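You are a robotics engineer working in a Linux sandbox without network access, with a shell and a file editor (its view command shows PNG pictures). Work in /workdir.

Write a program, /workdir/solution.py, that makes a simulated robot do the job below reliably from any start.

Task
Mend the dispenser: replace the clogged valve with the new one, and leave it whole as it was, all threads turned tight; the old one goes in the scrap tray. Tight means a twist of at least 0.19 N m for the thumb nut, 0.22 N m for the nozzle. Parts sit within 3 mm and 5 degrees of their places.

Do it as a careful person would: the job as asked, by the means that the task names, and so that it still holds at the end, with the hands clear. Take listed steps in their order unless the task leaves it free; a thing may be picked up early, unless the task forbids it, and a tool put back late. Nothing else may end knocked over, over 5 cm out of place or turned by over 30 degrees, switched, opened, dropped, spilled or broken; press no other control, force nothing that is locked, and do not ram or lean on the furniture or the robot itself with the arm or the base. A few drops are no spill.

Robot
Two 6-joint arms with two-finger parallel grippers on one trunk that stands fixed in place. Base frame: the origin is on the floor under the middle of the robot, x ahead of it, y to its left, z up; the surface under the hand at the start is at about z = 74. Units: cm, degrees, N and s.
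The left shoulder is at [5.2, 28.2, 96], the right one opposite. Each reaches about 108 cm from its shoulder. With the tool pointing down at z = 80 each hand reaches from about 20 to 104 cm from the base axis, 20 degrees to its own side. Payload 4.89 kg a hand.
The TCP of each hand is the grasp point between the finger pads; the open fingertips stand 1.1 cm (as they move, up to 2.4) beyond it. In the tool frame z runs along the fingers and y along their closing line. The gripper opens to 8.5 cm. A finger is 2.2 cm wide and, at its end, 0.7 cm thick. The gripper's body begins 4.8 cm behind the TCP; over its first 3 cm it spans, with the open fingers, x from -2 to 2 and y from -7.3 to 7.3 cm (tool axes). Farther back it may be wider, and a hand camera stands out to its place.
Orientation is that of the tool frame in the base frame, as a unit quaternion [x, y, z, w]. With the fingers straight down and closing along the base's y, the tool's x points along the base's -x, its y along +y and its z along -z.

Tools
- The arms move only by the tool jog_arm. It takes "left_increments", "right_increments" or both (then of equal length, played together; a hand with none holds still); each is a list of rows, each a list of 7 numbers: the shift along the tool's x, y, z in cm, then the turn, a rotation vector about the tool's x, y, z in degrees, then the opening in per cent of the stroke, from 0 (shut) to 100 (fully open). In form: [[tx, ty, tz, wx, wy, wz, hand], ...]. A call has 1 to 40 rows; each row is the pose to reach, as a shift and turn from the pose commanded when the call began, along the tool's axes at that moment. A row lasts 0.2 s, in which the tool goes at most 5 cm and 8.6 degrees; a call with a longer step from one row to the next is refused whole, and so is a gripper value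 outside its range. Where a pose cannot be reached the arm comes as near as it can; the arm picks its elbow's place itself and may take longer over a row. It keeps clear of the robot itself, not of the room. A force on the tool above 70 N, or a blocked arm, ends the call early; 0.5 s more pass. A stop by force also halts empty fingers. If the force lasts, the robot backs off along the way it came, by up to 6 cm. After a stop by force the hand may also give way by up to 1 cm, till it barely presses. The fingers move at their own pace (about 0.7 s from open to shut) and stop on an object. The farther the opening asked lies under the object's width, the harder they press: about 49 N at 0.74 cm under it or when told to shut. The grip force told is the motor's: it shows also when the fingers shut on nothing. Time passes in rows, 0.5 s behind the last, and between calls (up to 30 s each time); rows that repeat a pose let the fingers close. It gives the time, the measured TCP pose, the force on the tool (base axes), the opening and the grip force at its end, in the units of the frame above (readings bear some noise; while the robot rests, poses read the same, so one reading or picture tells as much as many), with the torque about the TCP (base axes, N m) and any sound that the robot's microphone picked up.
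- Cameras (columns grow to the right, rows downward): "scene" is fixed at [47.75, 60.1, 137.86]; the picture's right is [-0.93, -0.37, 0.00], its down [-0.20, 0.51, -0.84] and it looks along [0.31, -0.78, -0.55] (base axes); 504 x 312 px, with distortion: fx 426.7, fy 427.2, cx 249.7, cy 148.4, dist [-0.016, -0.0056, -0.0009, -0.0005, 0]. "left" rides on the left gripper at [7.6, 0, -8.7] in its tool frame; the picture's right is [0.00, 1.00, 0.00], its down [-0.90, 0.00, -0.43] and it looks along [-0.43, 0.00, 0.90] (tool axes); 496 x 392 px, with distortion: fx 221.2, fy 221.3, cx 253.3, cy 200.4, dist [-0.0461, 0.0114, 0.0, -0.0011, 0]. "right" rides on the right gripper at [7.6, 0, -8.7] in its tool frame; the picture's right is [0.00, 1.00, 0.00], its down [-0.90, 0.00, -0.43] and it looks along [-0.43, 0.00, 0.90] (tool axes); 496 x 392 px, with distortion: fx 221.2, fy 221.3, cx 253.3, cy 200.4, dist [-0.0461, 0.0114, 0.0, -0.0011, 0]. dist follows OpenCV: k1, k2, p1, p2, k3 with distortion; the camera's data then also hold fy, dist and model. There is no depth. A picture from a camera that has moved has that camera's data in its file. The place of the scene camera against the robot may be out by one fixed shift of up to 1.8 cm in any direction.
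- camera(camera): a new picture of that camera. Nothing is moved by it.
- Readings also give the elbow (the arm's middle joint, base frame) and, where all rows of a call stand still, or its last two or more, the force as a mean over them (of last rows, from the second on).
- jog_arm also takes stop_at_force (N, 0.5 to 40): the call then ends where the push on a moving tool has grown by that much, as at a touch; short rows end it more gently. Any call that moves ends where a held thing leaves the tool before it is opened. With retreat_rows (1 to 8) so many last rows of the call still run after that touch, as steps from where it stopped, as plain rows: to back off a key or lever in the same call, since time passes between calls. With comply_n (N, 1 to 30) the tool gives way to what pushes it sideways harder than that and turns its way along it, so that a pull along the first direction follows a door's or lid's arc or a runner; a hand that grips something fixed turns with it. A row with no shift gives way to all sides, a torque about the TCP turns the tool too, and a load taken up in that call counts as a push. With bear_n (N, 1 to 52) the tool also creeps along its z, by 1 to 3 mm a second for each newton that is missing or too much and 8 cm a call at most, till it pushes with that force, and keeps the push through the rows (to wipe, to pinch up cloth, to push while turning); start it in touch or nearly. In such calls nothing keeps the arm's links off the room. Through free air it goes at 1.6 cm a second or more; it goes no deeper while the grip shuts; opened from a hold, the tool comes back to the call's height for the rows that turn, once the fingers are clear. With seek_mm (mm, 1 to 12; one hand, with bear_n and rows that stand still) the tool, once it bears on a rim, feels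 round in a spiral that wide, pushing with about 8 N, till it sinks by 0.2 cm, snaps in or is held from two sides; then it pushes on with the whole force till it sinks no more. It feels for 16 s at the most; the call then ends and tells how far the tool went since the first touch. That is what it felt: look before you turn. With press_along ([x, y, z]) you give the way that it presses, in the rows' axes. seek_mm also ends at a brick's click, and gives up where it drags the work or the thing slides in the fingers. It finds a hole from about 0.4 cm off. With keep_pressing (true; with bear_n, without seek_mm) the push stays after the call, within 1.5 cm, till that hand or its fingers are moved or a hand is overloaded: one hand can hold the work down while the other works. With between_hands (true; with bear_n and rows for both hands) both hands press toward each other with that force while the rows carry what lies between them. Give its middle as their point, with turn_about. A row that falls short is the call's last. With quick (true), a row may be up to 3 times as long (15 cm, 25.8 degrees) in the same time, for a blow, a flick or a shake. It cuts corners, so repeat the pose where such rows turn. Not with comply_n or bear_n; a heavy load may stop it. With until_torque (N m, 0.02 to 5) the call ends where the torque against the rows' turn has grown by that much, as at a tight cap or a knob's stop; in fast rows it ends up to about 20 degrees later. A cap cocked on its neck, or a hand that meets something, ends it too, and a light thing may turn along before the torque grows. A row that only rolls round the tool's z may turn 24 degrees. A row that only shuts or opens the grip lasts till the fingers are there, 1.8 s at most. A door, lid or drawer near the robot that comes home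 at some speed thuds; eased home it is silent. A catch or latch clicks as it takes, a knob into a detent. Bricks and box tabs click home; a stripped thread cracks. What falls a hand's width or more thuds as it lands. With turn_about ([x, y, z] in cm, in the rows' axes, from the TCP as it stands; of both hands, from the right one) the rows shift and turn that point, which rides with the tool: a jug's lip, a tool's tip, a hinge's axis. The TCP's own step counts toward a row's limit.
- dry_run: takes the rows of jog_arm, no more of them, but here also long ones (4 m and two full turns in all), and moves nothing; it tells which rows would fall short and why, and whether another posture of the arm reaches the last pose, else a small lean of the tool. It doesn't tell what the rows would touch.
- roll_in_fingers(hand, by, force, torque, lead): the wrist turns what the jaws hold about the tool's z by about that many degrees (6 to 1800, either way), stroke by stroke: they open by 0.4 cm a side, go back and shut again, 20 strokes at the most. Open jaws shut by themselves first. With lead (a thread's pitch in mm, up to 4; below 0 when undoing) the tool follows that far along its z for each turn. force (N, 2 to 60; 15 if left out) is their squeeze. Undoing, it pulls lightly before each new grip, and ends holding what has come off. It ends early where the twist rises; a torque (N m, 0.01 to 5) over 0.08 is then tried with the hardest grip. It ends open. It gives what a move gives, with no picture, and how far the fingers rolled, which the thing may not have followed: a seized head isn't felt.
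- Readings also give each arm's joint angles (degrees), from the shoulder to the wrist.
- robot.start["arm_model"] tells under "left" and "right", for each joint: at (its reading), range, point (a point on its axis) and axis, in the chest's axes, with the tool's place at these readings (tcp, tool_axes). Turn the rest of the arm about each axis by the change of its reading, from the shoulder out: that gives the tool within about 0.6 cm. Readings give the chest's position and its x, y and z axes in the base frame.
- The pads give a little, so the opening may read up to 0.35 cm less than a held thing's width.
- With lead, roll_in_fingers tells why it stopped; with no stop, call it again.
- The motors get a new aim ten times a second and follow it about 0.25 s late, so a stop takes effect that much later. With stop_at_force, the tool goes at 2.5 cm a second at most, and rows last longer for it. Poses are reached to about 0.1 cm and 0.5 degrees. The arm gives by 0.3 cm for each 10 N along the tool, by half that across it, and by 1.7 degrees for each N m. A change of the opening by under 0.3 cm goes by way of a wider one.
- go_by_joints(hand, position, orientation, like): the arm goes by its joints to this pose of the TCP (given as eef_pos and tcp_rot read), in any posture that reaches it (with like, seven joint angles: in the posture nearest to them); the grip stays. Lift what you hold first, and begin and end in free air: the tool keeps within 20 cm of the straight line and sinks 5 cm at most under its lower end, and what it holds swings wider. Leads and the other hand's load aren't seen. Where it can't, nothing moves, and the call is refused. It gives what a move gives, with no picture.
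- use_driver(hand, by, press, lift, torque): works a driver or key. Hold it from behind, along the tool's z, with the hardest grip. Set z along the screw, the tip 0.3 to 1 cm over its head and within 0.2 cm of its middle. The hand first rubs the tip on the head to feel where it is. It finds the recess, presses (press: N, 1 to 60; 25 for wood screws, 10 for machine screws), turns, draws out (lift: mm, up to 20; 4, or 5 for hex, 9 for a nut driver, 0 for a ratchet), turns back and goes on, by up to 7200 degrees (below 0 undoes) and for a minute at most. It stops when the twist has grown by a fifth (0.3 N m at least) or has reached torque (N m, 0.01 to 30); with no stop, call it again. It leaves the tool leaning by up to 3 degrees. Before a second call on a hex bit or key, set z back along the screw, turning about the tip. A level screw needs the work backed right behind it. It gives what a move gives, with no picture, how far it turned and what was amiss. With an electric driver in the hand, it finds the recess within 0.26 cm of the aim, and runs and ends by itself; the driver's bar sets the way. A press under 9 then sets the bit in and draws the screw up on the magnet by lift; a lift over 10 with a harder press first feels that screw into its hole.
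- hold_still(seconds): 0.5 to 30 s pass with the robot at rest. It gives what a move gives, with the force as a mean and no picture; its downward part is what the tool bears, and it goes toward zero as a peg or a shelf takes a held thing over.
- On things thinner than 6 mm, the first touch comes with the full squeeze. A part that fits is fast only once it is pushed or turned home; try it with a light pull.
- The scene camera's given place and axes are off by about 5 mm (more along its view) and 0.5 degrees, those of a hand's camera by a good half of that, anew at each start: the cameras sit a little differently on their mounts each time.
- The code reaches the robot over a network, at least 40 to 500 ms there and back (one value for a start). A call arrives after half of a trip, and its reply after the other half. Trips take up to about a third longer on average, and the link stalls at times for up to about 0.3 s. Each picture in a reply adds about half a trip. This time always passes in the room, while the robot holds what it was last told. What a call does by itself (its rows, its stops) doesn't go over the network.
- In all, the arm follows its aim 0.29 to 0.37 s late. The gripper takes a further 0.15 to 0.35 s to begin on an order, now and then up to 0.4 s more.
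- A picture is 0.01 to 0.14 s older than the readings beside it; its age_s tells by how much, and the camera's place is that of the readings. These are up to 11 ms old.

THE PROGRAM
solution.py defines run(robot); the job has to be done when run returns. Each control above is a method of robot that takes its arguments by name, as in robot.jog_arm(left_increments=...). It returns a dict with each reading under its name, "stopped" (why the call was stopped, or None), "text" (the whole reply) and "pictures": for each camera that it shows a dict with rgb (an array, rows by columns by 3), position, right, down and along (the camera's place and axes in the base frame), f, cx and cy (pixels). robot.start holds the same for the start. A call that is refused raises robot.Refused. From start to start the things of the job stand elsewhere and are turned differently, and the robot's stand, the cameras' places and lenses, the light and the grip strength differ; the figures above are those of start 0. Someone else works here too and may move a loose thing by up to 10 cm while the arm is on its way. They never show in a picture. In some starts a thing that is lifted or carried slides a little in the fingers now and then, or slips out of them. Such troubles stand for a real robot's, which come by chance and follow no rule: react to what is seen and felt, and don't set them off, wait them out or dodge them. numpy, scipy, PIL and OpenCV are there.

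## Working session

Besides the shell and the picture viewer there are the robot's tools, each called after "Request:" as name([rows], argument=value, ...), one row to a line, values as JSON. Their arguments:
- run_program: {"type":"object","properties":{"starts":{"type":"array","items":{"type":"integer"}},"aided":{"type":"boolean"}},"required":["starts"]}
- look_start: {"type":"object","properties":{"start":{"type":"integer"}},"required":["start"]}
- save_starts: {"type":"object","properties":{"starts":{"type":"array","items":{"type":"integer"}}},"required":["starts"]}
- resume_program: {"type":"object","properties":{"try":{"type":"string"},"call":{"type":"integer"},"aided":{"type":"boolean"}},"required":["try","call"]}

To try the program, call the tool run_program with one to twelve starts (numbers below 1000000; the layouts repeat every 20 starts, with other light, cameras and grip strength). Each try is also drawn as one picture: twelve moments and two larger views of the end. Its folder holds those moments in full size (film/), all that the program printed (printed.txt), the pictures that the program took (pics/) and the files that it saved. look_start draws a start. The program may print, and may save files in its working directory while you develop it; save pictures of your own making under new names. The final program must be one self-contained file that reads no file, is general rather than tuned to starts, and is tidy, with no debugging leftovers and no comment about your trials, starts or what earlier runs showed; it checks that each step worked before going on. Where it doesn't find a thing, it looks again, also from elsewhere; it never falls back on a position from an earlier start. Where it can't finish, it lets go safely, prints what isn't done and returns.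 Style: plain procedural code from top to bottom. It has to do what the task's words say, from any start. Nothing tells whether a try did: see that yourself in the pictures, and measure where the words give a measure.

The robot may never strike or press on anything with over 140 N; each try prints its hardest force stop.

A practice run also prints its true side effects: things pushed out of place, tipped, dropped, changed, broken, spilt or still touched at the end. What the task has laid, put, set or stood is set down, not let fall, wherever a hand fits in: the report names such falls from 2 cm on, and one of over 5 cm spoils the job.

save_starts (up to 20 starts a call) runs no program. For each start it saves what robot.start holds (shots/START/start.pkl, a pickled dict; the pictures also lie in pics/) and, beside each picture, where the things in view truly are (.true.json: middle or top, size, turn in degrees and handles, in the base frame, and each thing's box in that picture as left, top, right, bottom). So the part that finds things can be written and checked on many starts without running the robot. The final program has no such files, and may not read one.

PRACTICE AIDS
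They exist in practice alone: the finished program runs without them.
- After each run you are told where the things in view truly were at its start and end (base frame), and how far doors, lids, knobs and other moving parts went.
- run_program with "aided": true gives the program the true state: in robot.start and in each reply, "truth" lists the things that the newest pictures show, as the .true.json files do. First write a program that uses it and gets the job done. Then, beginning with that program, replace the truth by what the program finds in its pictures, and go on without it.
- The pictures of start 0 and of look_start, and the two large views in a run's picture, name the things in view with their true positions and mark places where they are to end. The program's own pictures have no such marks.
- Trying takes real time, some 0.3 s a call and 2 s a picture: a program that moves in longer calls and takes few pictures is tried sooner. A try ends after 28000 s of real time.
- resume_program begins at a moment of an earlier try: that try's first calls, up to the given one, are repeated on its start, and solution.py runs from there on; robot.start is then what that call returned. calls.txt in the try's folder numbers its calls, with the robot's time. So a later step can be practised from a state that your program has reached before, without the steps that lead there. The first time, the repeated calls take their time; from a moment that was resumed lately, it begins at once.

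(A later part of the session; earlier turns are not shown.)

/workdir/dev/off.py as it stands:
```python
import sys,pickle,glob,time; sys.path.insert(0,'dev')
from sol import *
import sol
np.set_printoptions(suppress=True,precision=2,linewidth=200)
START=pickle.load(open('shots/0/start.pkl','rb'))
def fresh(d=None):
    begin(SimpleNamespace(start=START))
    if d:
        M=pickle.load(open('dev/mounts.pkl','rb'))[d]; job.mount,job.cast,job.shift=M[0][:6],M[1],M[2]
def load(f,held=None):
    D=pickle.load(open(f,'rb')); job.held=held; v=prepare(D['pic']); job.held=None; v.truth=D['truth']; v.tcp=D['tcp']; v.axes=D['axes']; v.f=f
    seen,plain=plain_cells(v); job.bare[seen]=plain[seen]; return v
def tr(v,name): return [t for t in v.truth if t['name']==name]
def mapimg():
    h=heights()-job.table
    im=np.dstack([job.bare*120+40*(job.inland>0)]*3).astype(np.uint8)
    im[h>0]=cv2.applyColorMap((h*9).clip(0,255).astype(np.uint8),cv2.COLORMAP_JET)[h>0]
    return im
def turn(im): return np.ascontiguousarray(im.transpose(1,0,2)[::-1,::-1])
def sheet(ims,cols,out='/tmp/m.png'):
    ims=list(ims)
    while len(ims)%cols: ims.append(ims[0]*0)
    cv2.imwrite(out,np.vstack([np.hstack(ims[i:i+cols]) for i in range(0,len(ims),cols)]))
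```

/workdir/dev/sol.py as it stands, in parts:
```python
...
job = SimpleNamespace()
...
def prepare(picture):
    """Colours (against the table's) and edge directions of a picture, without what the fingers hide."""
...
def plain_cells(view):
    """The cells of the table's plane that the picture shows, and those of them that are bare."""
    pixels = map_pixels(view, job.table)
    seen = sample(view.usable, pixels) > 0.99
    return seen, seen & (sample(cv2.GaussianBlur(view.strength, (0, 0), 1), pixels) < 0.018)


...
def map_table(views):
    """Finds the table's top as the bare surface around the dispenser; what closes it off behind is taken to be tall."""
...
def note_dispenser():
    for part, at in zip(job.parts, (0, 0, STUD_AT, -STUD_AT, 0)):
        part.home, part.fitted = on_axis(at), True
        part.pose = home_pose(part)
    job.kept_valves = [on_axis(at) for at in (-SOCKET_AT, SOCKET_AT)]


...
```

```bash
cd /workdir; for s in 5 16; do echo == $s; grep -n -B9 -A4 -E 'met something on its way' runs/019_start$s/log.txt | head -24 | cut -c1-200; done; grep -h END runs/019*/log.txt | tr '\n' ' '
```

```text
== 5
274-   GRIP thumb nut [ 62.04  23.7   76.71 106.4  -20.  ] open 4.2 down 70 True
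275-207 travel<pick 568.4 [62.04 23.75 83.48] y-254 l-20 j7 120 F [-0.1, 0.4, 0.4] g 4.09   
276-208 feel<pick 572.3 [62.05 23.7  76.72] y-254 l-20 j7 120 F [-1.0, -0.2, 0.6] g 4.09   
277-209 set_fingers<pick 574.2 [62.06 23.7  76.7 ] y-253 l-20 j7 120 F [-0.3, 0.3, 0.0] g 2.52   
278-210 travel<lower_and_release<set_aside 583.2 [69.13 23.35 78.08] y-112 l70 j7 -84 F [0.7, -0.1, -0.7] g 2.52   INHAND [ 0.05  0.01 -0.03] t0
279-211 travel<lower_and_release<set_aside 584.2 [69.22 23.39 77.95] y-113 l70 j7 -85 F [0.2, -0.4, -0.8] g 2.52   INHAND [-0.04  0.02 -0.04] t0
280-212 feel<lower_and_release<set_aside 586.4 [69.22 23.36 76.09] y-113 l70 j7 -85 F [0.1, 1.3, -0.5] g 2.52 STOP row 9 : the force on the tool changed by as m  INHAND [ 0.03  0.01 -0.03] t0
281-213 set_fingers<let_go<lower_and_release 588.2 [69.22 23.36 76.1 ] y-113 l70 j7 -85 F [0.0, 1.1, -0.3] g 3.79   
282-214 travel<peer<search 589.5 [69.21 23.48 78.21] y-113 l70 j7 -86 F [0.1, 0.2, 0.0] g 3.79 STOP row 4 : the arm was blocked (arm near the rob ["left hand out of reach, approached as far as the arm
283:   MISHAP the hand met something on its way
284-215  591.5 [69.2  23.46 78.08] y-113 l70 j7 -86 F [0.1, 0.4, -0.3] g 3.79  ['stops so far: 1'] 
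285-216 travel<peer<search 592.9 [71.28 25.12 75.88] y-120 l67 j7 -109 F [-9.8, 47.0, -15.0] g 7.37 STOP row 3 : the arm was blocked (arm near the rob ["left hand out of reach, approached as far as th
286:   MISHAP the hand met something on its way
287-217  594.3 [71.91 25.73 76.94] y-124 l67 j7 -119 F [-15.6, 5.9, 2.8] g 7.7 stopped : the arm was blocked (hand on something o ['the left forearm leant on something, up to 310 N', 'hardest press of
288-218 travel<peer<search 595.5 [73.87 25.98 81.67] y-124 l74 j7 -127 F [48.0, 3.4, -16.8] g 8.23 STOP row 2 : the arm was blocked (forearm on somet ["left hand out of reach, approached as far as the
289:   MISHAP the hand met something on its way
290-219  597.2 [84.36 31.89 93.77] y-103 l70 j7 -87 F [175.1, -81.9, -59.7] g 8.21 stopped : the force on the tool passed its limit a ['the left forearm leant on something, up to 301 N', 'hardest pres
291-   END real 705 cpu 50
== 16
250-196 feel<pick<topple 549.2 [ 52.53 -16.8   76.72] y-242 l-20 j7 162 F [-0.1, 0.7, 0.9] g 4.14   
251-197 set_fingers<pick<topple 550.9 [ 52.53 -16.8   76.73] y-242 l-20 j7 162 F [-0.4, 0.0, 1.0] g 2.6   
252-198 travel<lower_and_release<set_aside 559.8 [ 48.53 -18.87  77.93] y-82 l45 j7 -22 F [0.3, 0.1, -0.7] g 2.6   INHAND [-0.01 -0.    0.03] t65
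253-199 travel<lower_and_release<set_aside 563.5 [ 51.98 -26.42  78.01] y-153 l69 j7 -90 F [0.0, 0.3, -0.6] g 2.6  ["left hand out of reach, approached as far as the arm can: row 15 (row 15: the arm w
254-200 feel<lower_and_release<set_aside 565.0 [ 51.99 -26.44  77.35] y-153 l68 j7 -90 F [0.4, 0.5, -0.3] g 2.6 STOP row 4 : the force on the tool changed by as m  INHAND [ 0.03 -0.04 -0.02] t88
255-   MISHAP it did not meet its support where it should
256-201 set_fingers<let_go<topple 566.6 [ 51.97 -26.43  77.42] y-153 l68 j7 -90 F [0.1, 0.1, 0.5] g 3.77   
257-202 topple 568.7 [ 51.97 -26.43  77.42] y-153 l68 j7 -90 F [-0.7, -0.6, -0.7] g 3.77   
258-203 travel<peer<search 569.5 [ 51.97 -26.43  77.42] y-153 l68 j7 -90 F [0.2, 0.5, 0.4] g 3.77 STOP row 1 : the arm was blocked (arm near the rob ['stops so far: 1'] 
259:   MISHAP the hand met something on its way
260-204 withdraw 571.3 [ 62.26 -29.54  87.11] y-161 l83 j7 -128 F [22.0, 14.1, 43.5] g 5.13 STOP row 4 : the force on the tool passed its limi ['the left forearm leant on something, up to 591 N', 'hea
261:   MISHAP the hand met something on its way
262-   END real 737 cpu 35
   END real 1007 cpu 25    END real 996 cpu 26    END real 992 cpu 28    END real 788 cpu 68    END real 737 cpu 35    END real 623 cpu 70    END real 1070 cpu 26    END real 884 cpu 44    END real 1078 cpu 65    END real 705 cpu 50    END real 307 cpu 19    END real 1897 cpu 57 
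```

```bash
cd /workdir; for s in 3 5 14 16 17 7; do echo == $s; grep -E 'feel<lower_and_release' runs/019_start$s/log.txt | grep -E ' l[3-7][0-9] ' | cut -d' ' -f1,3- | sed 's/: the force on the tool changed by as m[a-z]*//' | cut -c1-150; done
```

```text
== 3
53 158.9 [58.06 16.14 76.64] y78 l70 j7 40 F [0.4, 0.7, 0.7] g 3.9 STOP row 10 : the force on the tool changed by as   INHAND [ 0.06  0.02 -0.04] t70
68 205.8 [80.18 22.91 76.21] y85 l70 j7 46 F [-0.2, 0.3, 0.5] g 3.9 STOP row 9   INHAND [-0.03  0.02 -0.04] t15
91 270.1 [58.61 24.33 75.88] y84 l70 j7 36 F [0.5, -0.3, 1.1] g 2.73 STOP row 9   INHAND [ 0.03  0.02 -0.02] t90
106 312.9 [69.51 25.21 75.84] y86 l70 j7 42 F [0.6, 0.8, 0.4] g 2.66 STOP row 9   INHAND [0.15 0.01 0.03] t179
121 354.8 [62.   18.68 76.11] y79 l70 j7 39 F [-0.7, 1.1, 0.5] g 2.76 STOP row 9   INHAND [ 0.06 -0.05  0.12] t90
135 394.4 [57.05 25.83 75.91] y86 l68 j7 38 F [0.3, -0.9, 1.1] g 2.8 STOP row 9   INHAND [ 0.05 -0.06  0.11] t3
181 551.8 [68.66 26.11 75.85] y86 l70 j7 41 F [-0.3, 0.1, -0.2] g 2.52 STOP row 9   INHAND [ 0.05 -0.06 -0.08] t90
256 785.9 [ 55.69 -20.24  76.12] y-133 l70 j7 -52 F [0.5, -1.1, -1.4] g 2.56 STOP row 8   INHAND [-0.03  0.05 -0.1 ] t90
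271 830.0 [68.26 25.56 76.6 ] y85 l70 j7 40 F [0.3, -0.7, 0.0] g 2.21 STOP row 10 : the force on the tool changed by as   INHAND [-0.   -0.05 -0.12] t
286 870.6 [73.29 17.95 77.55] y-260 l70 j7 88 F [-0.4, 0.6, 1.7] g 2.21 STOP row 14 : the force on the tool changed by as   INHAND [ 0.18 -0.03 -0.32]
301 917.7 [73.08 27.1  75.88] y88 l70 j7 44 F [0.4, 0.4, 0.8] g 2.19 STOP row 9   INHAND [ 0.05 -0.04 -0.31] t90
315 955.4 [65.74 24.76 77.59] y85 l69 j7 41 F [0.7, -0.5, -0.8] g 2.14 STOP row 10 : the force on the tool changed by as   INHAND [ 0.17  0.01 -0.29] 
== 5
68 188.1 [66.   31.52 76.72] y-267 l70 j7 42 F [0.1, 0.0, 1.2] g 3.99 STOP row 10 : the force on the tool changed by as   INHAND [ 0.11 -0.01  0.03] t
83 230.6 [76.17 30.5  76.14] y-270 l70 j7 44 F [0.4, 0.2, 0.8] g 3.91 STOP row 10 : the force on the tool changed by as   INHAND [ 0.03 -0.02 -0.1 ] t
106 288.7 [66.42 26.96 76.12] y87 l70 j7 40 F [-0.4, -2.5, 3.4] g 2.71 STOP row 9   INHAND [ 0.06 -0.06 -0.12] t90
121 326.2 [61.86 35.64 75.86] y-264 l70 j7 37 F [1.1, -0.5, 0.7] g 2.78 STOP row 10 : the force on the tool changed by as   INHAND [0.01 0.02 0.01] t1
136 363.1 [65.2 24.3 76.1] y85 l70 j7 40 F [0.1, 0.5, 1.6] g 2.68 STOP row 9   INHAND [ 0.02  0.04 -0.  ] t90
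150 398.9 [63.21 35.21 75.87] y-264 l70 j7 38 F [1.1, -0.7, 0.7] g 2.71 STOP row 10 : the force on the tool changed by as   INHAND [ 0.13 -0.04  0.06]
196 545.1 [62.28 22.66 76.14] y-74 l70 j7 -23 F [0.2, -0.3, -0.4] g 2.53 STOP row 9   INHAND [-0.02 -0.05 -0.04] t90
212 586.4 [69.22 23.36 76.09] y-113 l70 j7 -85 F [0.1, 1.3, -0.5] g 2.52 STOP row 9   INHAND [ 0.03  0.01 -0.03] t0
== 14
53 154.7 [64.19 20.76 76.7 ] y83 l70 j7 42 F [0.7, 0.4, 1.5] g 3.82 STOP row 10 : the force on the tool changed by as   INHAND [0.01 0.02 0.  ] t70
68 200.7 [53.56 19.33 76.11] y78 l70 j7 34 F [-4.8, -1.3, 8.9] g 3.9 STOP row 9   INHAND [ 0.05  0.01 -0.05] t12
91 267.2 [ 49.78 -28.62  76.11] y-140 l70 j7 -53 F [1.1, -0.4, 1.0] g 2.77 STOP row 8   INHAND [-0.04 -0.01  0.14] t90
179 498.5 [ 55.48 -20.39  76.  ] y-132 l69 j7 -52 F [1.3, -0.3, 0.7] g 2.68 STOP row 9   INHAND [0.07 0.03 0.2 ] t1
225 652.9 [69.71 26.89 75.87] y87 l70 j7 41 F [0.6, 0.5, 0.2] g 2.54 STOP row 9   INHAND [-0.03 -0.    0.03] t90
== 16
53 140.1 [49.33 15.8  76.56] y75 l70 j7 35 F [0.7, -0.6, 0.5] g 3.93 STOP row 10 : the force on the tool changed by as   INHAND [ 0.15 -0.02 -0.02] t7
68 182.0 [63.25 15.48 76.19] y76 l70 j7 40 F [0.0, -0.2, -0.7] g 3.99 STOP row 9   INHAND [ 0.01 -0.02 -0.2 ] t14
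91 239.8 [ 45.76 -27.49  77.96] y-131 l64 j7 -44 F [-0.5, -0.2, 0.9] g 2.82  ['left hand out of reach, approached as far as the arm can: row 2 (row 2:
138 386.0 [56.54 21.98 75.87] y81 l70 j7 35 F [-0.4, -1.0, 1.5] g 2.55 STOP row 9   INHAND [-0.03  0.02  0.05] t90
200 565.0 [ 51.99 -26.44  77.35] y-153 l68 j7 -90 F [0.4, 0.5, -0.3] g 2.6 STOP row 4   INHAND [ 0.03 -0.04 -0.02] t88
== 17
53 143.7 [53.17 27.98 76.95] y90 l70 j7 34 F [0.6, -0.2, 1.4] g 3.88 STOP row 9   INHAND [ 0.06 -0.03  0.86] t70
68 185.3 [63.9  26.89 76.11] y87 l70 j7 38 F [-0.1, -0.2, 0.7] g 3.87 STOP row 10 : the force on the tool changed by as   INHAND [ 0.02  0.01 -0.14] t
91 242.7 [53.42 29.46 75.85] y89 l70 j7 32 F [0.5, -0.4, 0.9] g 2.75 STOP row 10 : the force on the tool changed by as   INHAND [ 0.02 -0.   -0.11] t9
106 284.5 [56.93 18.41 76.12] y-99 l70 j7 -39 F [-0.2, -1.1, -0.4] g 2.78 STOP row 9   INHAND [ 0.1  -0.04 -0.17] t179
121 322.1 [52.72 30.15 76.  ] y-270 l70 j7 31 F [-0.2, -0.1, 0.2] g 2.8 STOP row 9   INHAND [-0.1   0.02 -0.01] t90
== 7
53 150.8 [74.2  22.17 76.73] y-75 l70 j7 -26 F [-0.4, 0.8, 0.8] g 3.97 STOP row 10 : the force on the tool changed by as   INHAND [ 0.03  0.   -0.16] 
68 189.9 [67.77 55.91 74.92] y-249 l70 j7 38 F [0.5, 0.0, 0.1] g 3.94   INHAND [ 0.02 -0.04 -0.16] t15
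70 195.5 [67.51 57.67 74.93] y-247 l70 j7 37 F [0.5, 0.1, -0.3] g 3.94   INHAND [-0.    0.02 -0.21] t15
72 200.9 [67.46 57.63 74.84] y-247 l70 j7 37 F [1.1, -0.7, -0.5] g 3.94   INHAND [-0.02 -0.04 -0.22] t15
74 206.3 [67.4  57.71 74.84] y-247 l70 j7 37 F [0.6, 0.4, -0.3] g 3.94   INHAND [-0.03 -0.01 -0.25] t15
76 211.7 [67.48 57.62 74.9 ] y-247 l70 j7 37 F [-0.4, -0.7, -0.9] g 3.94   INHAND [-0.08 -0.03 -0.22] t15
78 217.1 [67.57 57.63 74.78] y-247 l70 j7 37 F [0.4, -0.3, -0.1] g 3.94   INHAND [-0.07 -0.03 -0.2 ] t14
80 222.6 [67.56 57.65 74.81] y-247 l70 j7 37 F [-0.9, -0.3, -0.7] g 3.94   INHAND [-0.1   0.06 -0.21] t15
82 228.0 [67.57 57.62 74.88] y-247 l70 j7 37 F [0.8, -0.4, -0.3] g 3.88   INHAND [-0.07 -0.04 -0.21] t15
84 233.5 [67.53 57.68 74.83] y-247 l70 j7 37 F [-0.3, -0.3, -1.2] g 3.88   INHAND [-0.04  0.   -0.29] t15
86 238.9 [67.51 57.66 74.9 ] y-247 l70 j7 37 F [-0.4, 0.2, -0.2] g 3.88   INHAND [ 0.02  0.02 -0.22] t15
```

```bash
cd /workdir; f() { grep -E '^   ' runs/019_start$1/log.txt | grep -vE 'LIKELY|GRIP' | sed -E 's/ +/ /g' | cut -c1-150; }; echo == 9; f 9 | tail -n +13 | head -24; echo == 19; f 19 | tail -n +10 | head -9; echo == 17; f 17 | tail -n +8 | head -16; echo == 14; f 14 | tail -n +8 | head -26
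```

```text
== 9
 CONFIRM True new valve [77.37 4.49 75.95 48.27 0. ] | new valve [77.4, 4.5, 76.1] y-78.0 t0
 SEATED True new valve | new valve [68.0, 3.2, 79.5] y-78.0 t0
 CONFIRM True clamp plate [ 49.18 0.61 74.37 -90.34 0. ] | clamp plate [49.2, 0.6, 74.4] y-90.0 t0
 SEATED True clamp plate | clamp plate [68.0, 0.0, 82.0] y-90.0 t0
 CONFIRM True thumb nut [ 56.54 -18.1 74.72 122.9 0. ] | thumb nut [56.5, -18.1, 74.7] y57.0 t0
 MISHAP it slipped out of the fingers
 IDENT thumb nut [ 61.07 -7.05 74.35 194.25 0. ] 1.16 | thumb nut [61.1, -7.0, 74.7] y-42.0 t180
 CONFIRM True thumb nut [ 61.06 -7.03 74.35 194.25 0. ] | thumb nut [61.1, -7.0, 74.7] y-42.0 t180
 CONFIRM True thumb nut [ 57.49 -14.12 74.72 0.21 0. ] | thumb nut [57.6, -14.1, 74.7] y-43.0 t180
 CONFIRM True thumb nut [ 57.41 -14.13 74.72 0.21 0. ] | thumb nut [57.6, -14.1, 74.7] y-43.0 t180
 MISHAP it does not get tight
 IDENT thumb nut [67.98 -6.36 82.76 89.79 0. ] 1.34 | thumb nut [68.0, -6.4, 83.1] y127.0 t180
 MISHAP it did not meet its seat
 CONFIRM True thumb nut [ 58.71 -13.71 74.72 26.66 0. ] | thumb nut [58.8, -13.6, 74.7] y128.0 t180
 CONFIRM True thumb nut [ 58.63 -13.68 74.72 26.66 0. ] | thumb nut [58.8, -13.6, 74.7] y128.0 t180
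 MISHAP it does not get tight
 IDENT thumb nut [68.01 -6.41 82.68 89.79 0. ] 1.32 | thumb nut [68.0, -6.4, 83.1] y-80.0 t180
 MISHAP it did not meet its seat
 CONFIRM True thumb nut [ 58.79 -13.48 74.72 11.63 0. ] | thumb nut [58.9, -13.5, 74.7] y-80.0 t180
 CONFIRM True thumb nut [ 58.75 -13.48 74.72 11.63 0. ] | thumb nut [58.9, -13.5, 74.7] y-80.0 t180
 MISHAP it does not get tight
 IDENT thumb nut [ 72.06 -6.15 75.66 359.58 92.92] 0.47 | thumb nut [68.0, -6.4, 83.1] y68.0 t180
 IDENT thumb nut [ 67.94 -6.34 83.28 153.57 180. ] 1.11 | thumb nut [68.0, -6.4, 83.1] y68.0 t180
 CONFIRM True thumb nut [ 67.91 -6.38 83.28 153.57 180. ] | thumb nut [68.0, -6.4, 83.1] y68.0 t180
== 19
 CONFIRM True scrap tray [ 71.5 -9.11 74.7 -151.27 3.11] | scrap tray [71.4, -9.1, 75.4] y-152.0 t0
 CONFIRM True scrap tray [ 71.61 -9.07 74.7 -151.58 3.11] | scrap tray [71.4, -9.1, 75.4] y-152.0 t0
 IDENT clogged valve [ 71.62 -9.03 76.47 -66.16 0. ] 1.16 | clogged valve [71.6, -9.0, 76.5] y-32.0 t0
 CONFIRM True clogged valve [ 71.62 -9.03 76.47 -66.16 0. ] | clogged valve [71.6, -9.0, 76.5] y-32.0 t0
 CONFIRM True scrap tray [ 71.6 -9.04 74.7 -151.76 3.11] | scrap tray [71.4, -9.1, 75.4] y-152.0 t0
 IDENT clogged valve [ 71.66 -9.04 76.43 -74.13 0. ] 1.16 | clogged valve [71.6, -9.1, 76.5] y26.0 t0
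 CONFIRM True clogged valve [ 71.68 -9.05 76.43 -74.13 0. ] | clogged valve [71.6, -9.1, 76.5] y26.0 t0
 CONFIRM True scrap tray [ 71.61 -9.06 74.7 -151.56 3.11] | scrap tray [71.4, -9.1, 75.4] y-152.0 t0
 IDENT clogged valve [ 71.56 -9.05 76.44 -10.92 0. ] 1.17 | clogged valve [71.6, -9.1, 76.5] y85.0 t0
== 17
 PROPOSED 3 first right ['nozzle [53.2, 29.9, 75.8] y-167.0 t104']
 IDENT nozzle [ 53.25 29.86 75.63 449.84 104.16] 1.04 | nozzle [53.2, 29.9, 75.8] y-167.0 t104
 CONFIRM True nozzle [ 53.24 29.78 75.63 448.09 104.16] | nozzle [53.2, 29.9, 75.8] y-167.0 t104
 PROPOSED 3 first right ['nozzle [63.9, 25.8, 76.9] y-48.0 t0']
 IDENT nozzle [63.96 25.86 76.92 -6.73 0. ] 1.03 | nozzle [63.9, 25.8, 76.9] y-48.0 t0
 CONFIRM True diffuser [58.72 19.01 74.94 37.56 0. ] | diffuser [58.6, 18.9, 74.9] y-91.0 t0
 TOPPLE diffuser
 CONFIRM True diffuser [58.72 18.99 74.94 37.56 0. ] | diffuser [58.6, 18.9, 74.9] y-91.0 t0
 PROPOSED 3 some right ['diffuser [53.4, 27.8, 75.4] y-1.0 t90']
 IDENT diffuser [53.45 27.83 75.42 89.78 89.2 ] 0.82 | diffuser [53.4, 27.8, 75.4] y-1.0 t90
 TOPPLE diffuser
 CONFIRM True diffuser [53.41 27.92 75.42 90.76 89.2 ] | diffuser [53.4, 27.8, 75.4] y-1.0 t90
 PROPOSED 3 first right ['diffuser [57.3, 19.1, 74.9] y-150.0 t180']
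 IDENT diffuser [ 57.31 19.08 75. -70.15 180. ] 1.37 | diffuser [57.3, 19.1, 74.9] y-150.0 t180
 CONFIRM True diffuser [ 57.31 19.04 75. -70.15 180. ] | diffuser [57.3, 19.1, 74.9] y-150.0 t180
 PROPOSED 3 first right ['diffuser [53.0, 28.5, 75.4] y0.0 t90']
== 14
 PROPOSED 3 first right ['nozzle [64.4, 22.6, 75.8] y-174.0 t104']
 IDENT nozzle [ 64.46 22.57 75.67 83.38 103.89] 1.03 | nozzle [64.4, 22.6, 75.8] y-174.0 t104
 CONFIRM True nozzle [ 64.46 22.49 75.67 80.98 103.89] | nozzle [64.4, 22.6, 75.8] y-174.0 t104
 PROPOSED 1 first right ['nozzle [53.3, 18.3, 76.9] y-56.0 t0']
 IDENT nozzle [53.35 18.24 76.94 87.88 0. ] 1.07 | nozzle [53.3, 18.3, 76.9] y-56.0 t0
 CONFIRM True diffuser [ 52.65 -12.53 74.93 28.46 0. ] | diffuser [52.6, -12.6, 74.9] y-90.0 t0
 TOPPLE diffuser
 CONFIRM True diffuser [ 52.63 -12.54 74.93 28.46 0. ] | diffuser [52.6, -12.6, 74.9] y-90.0 t0
 PROPOSED 3 none right ['diffuser [51.0, -27.2, 75.4] y130.0 t90']
 IDENT diffuser [ 50.98 -27.23 75.54 220.05 89.7 ] 0.89 | diffuser [51.0, -27.2, 75.4] y130.0 t90
 CONFIRM False diffuser [ 50.98 -27.23 75.54 220.05 89.7 ] | diffuser [51.0, -27.2, 75.4] y130.0 t90
 MISHAP it is not where it was
 PROPOSED 3 none right ['diffuser [51.0, -27.2, 75.4] y130.0 t90']
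 IDENT diffuser [ 51.01 -27.26 75.46 219.55 89.64] 0.87 | diffuser [51.0, -27.2, 75.4] y130.0 t90
 CONFIRM False diffuser [ 51.01 -27.26 75.46 219.55 89.64] | diffuser [51.0, -27.2, 75.4] y130.0 t90
 MISHAP it is not where it was
 PROPOSED 3 none right ['diffuser [51.0, -27.2, 75.4] y130.0 t90']
 IDENT diffuser [ 50.99 -27.25 75.47 219.25 89.96] 0.88 | diffuser [51.0, -27.2, 75.4] y130.0 t90
 CONFIRM False diffuser [ 50.99 -27.25 75.47 219.25 89.96] | diffuser [51.0, -27.2, 75.4] y130.0 t90
 MISHAP it is not where it was
 PROPOSED 3 none right ['diffuser [51.0, -27.2, 75.4] y130.0 t90']
 IDENT diffuser [ 50.97 -27.25 75.5 218.6 89.81] 0.90 | diffuser [51.0, -27.2, 75.4] y130.0 t90
 CONFIRM False diffuser [ 50.97 -27.25 75.5 218.6 89.81] | diffuser [51.0, -27.2, 75.4] y130.0 t90
 MISHAP it is not where it was
 PROPOSED 3 none right ['diffuser [51.0, -27.2, 75.4] y130.0 t90']
 IDENT diffuser [ 50.84 -27.33 75.52 215.17 79.35] 0.88 | diffuser [51.0, -27.2, 75.4] y130.0 t90
```

```bash
cd /workdir; cat >> dev/off.py <<'E'
def load2(f):
    D=pickle.load(open(f,'rb')); vars(job).update(D['state'])
    job.held=D['held'] or None; v=prepare(D['pic']); job.held=None; v.truth=D['truth']; v.tcp=D['tcp']; v.axes=D['axes']; v.f=f; v.poses=D['poses']
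    seen,plain=plain_cells(v); job.bare[seen]=plain[seen]; return v
def restore(v):
    note_dispenser()
    for p,q in zip(job.parts+[job.tray],v.poses): p.pose=None if q is None else q.copy()
E
cat > dev/o3.py <<'E'
from off import *
ims=[]
for d in sys.argv[1:]:
    fresh(); fs=sorted(glob.glob(d+'/s*.pkl')); vs=[load2(f) for f in fs if 'survey' in f]
    c=pickle.load(open(fs[len(vs)+1],'rb'))['state']; job.centre,job.heading=c['centre'],c['heading']
    map_table(vs); note_dispenser()
    ims+=[cv2.resize(v.picture['rgb'][::-1,::-1,::-1],(455,385)) for v in vs[:2]]+[cv2.resize(turn(np.dstack([plain_cells(v)[1]*200]*3).astype(np.uint8)),(455,385)) for v in vs[1:2]]+[cv2.resize(turn(mapimg()),(455,385))]
sheet(ims,4)
E
python3 dev/o3.py runs/019_start7 runs/019_start17
```

```text
(no output)
```

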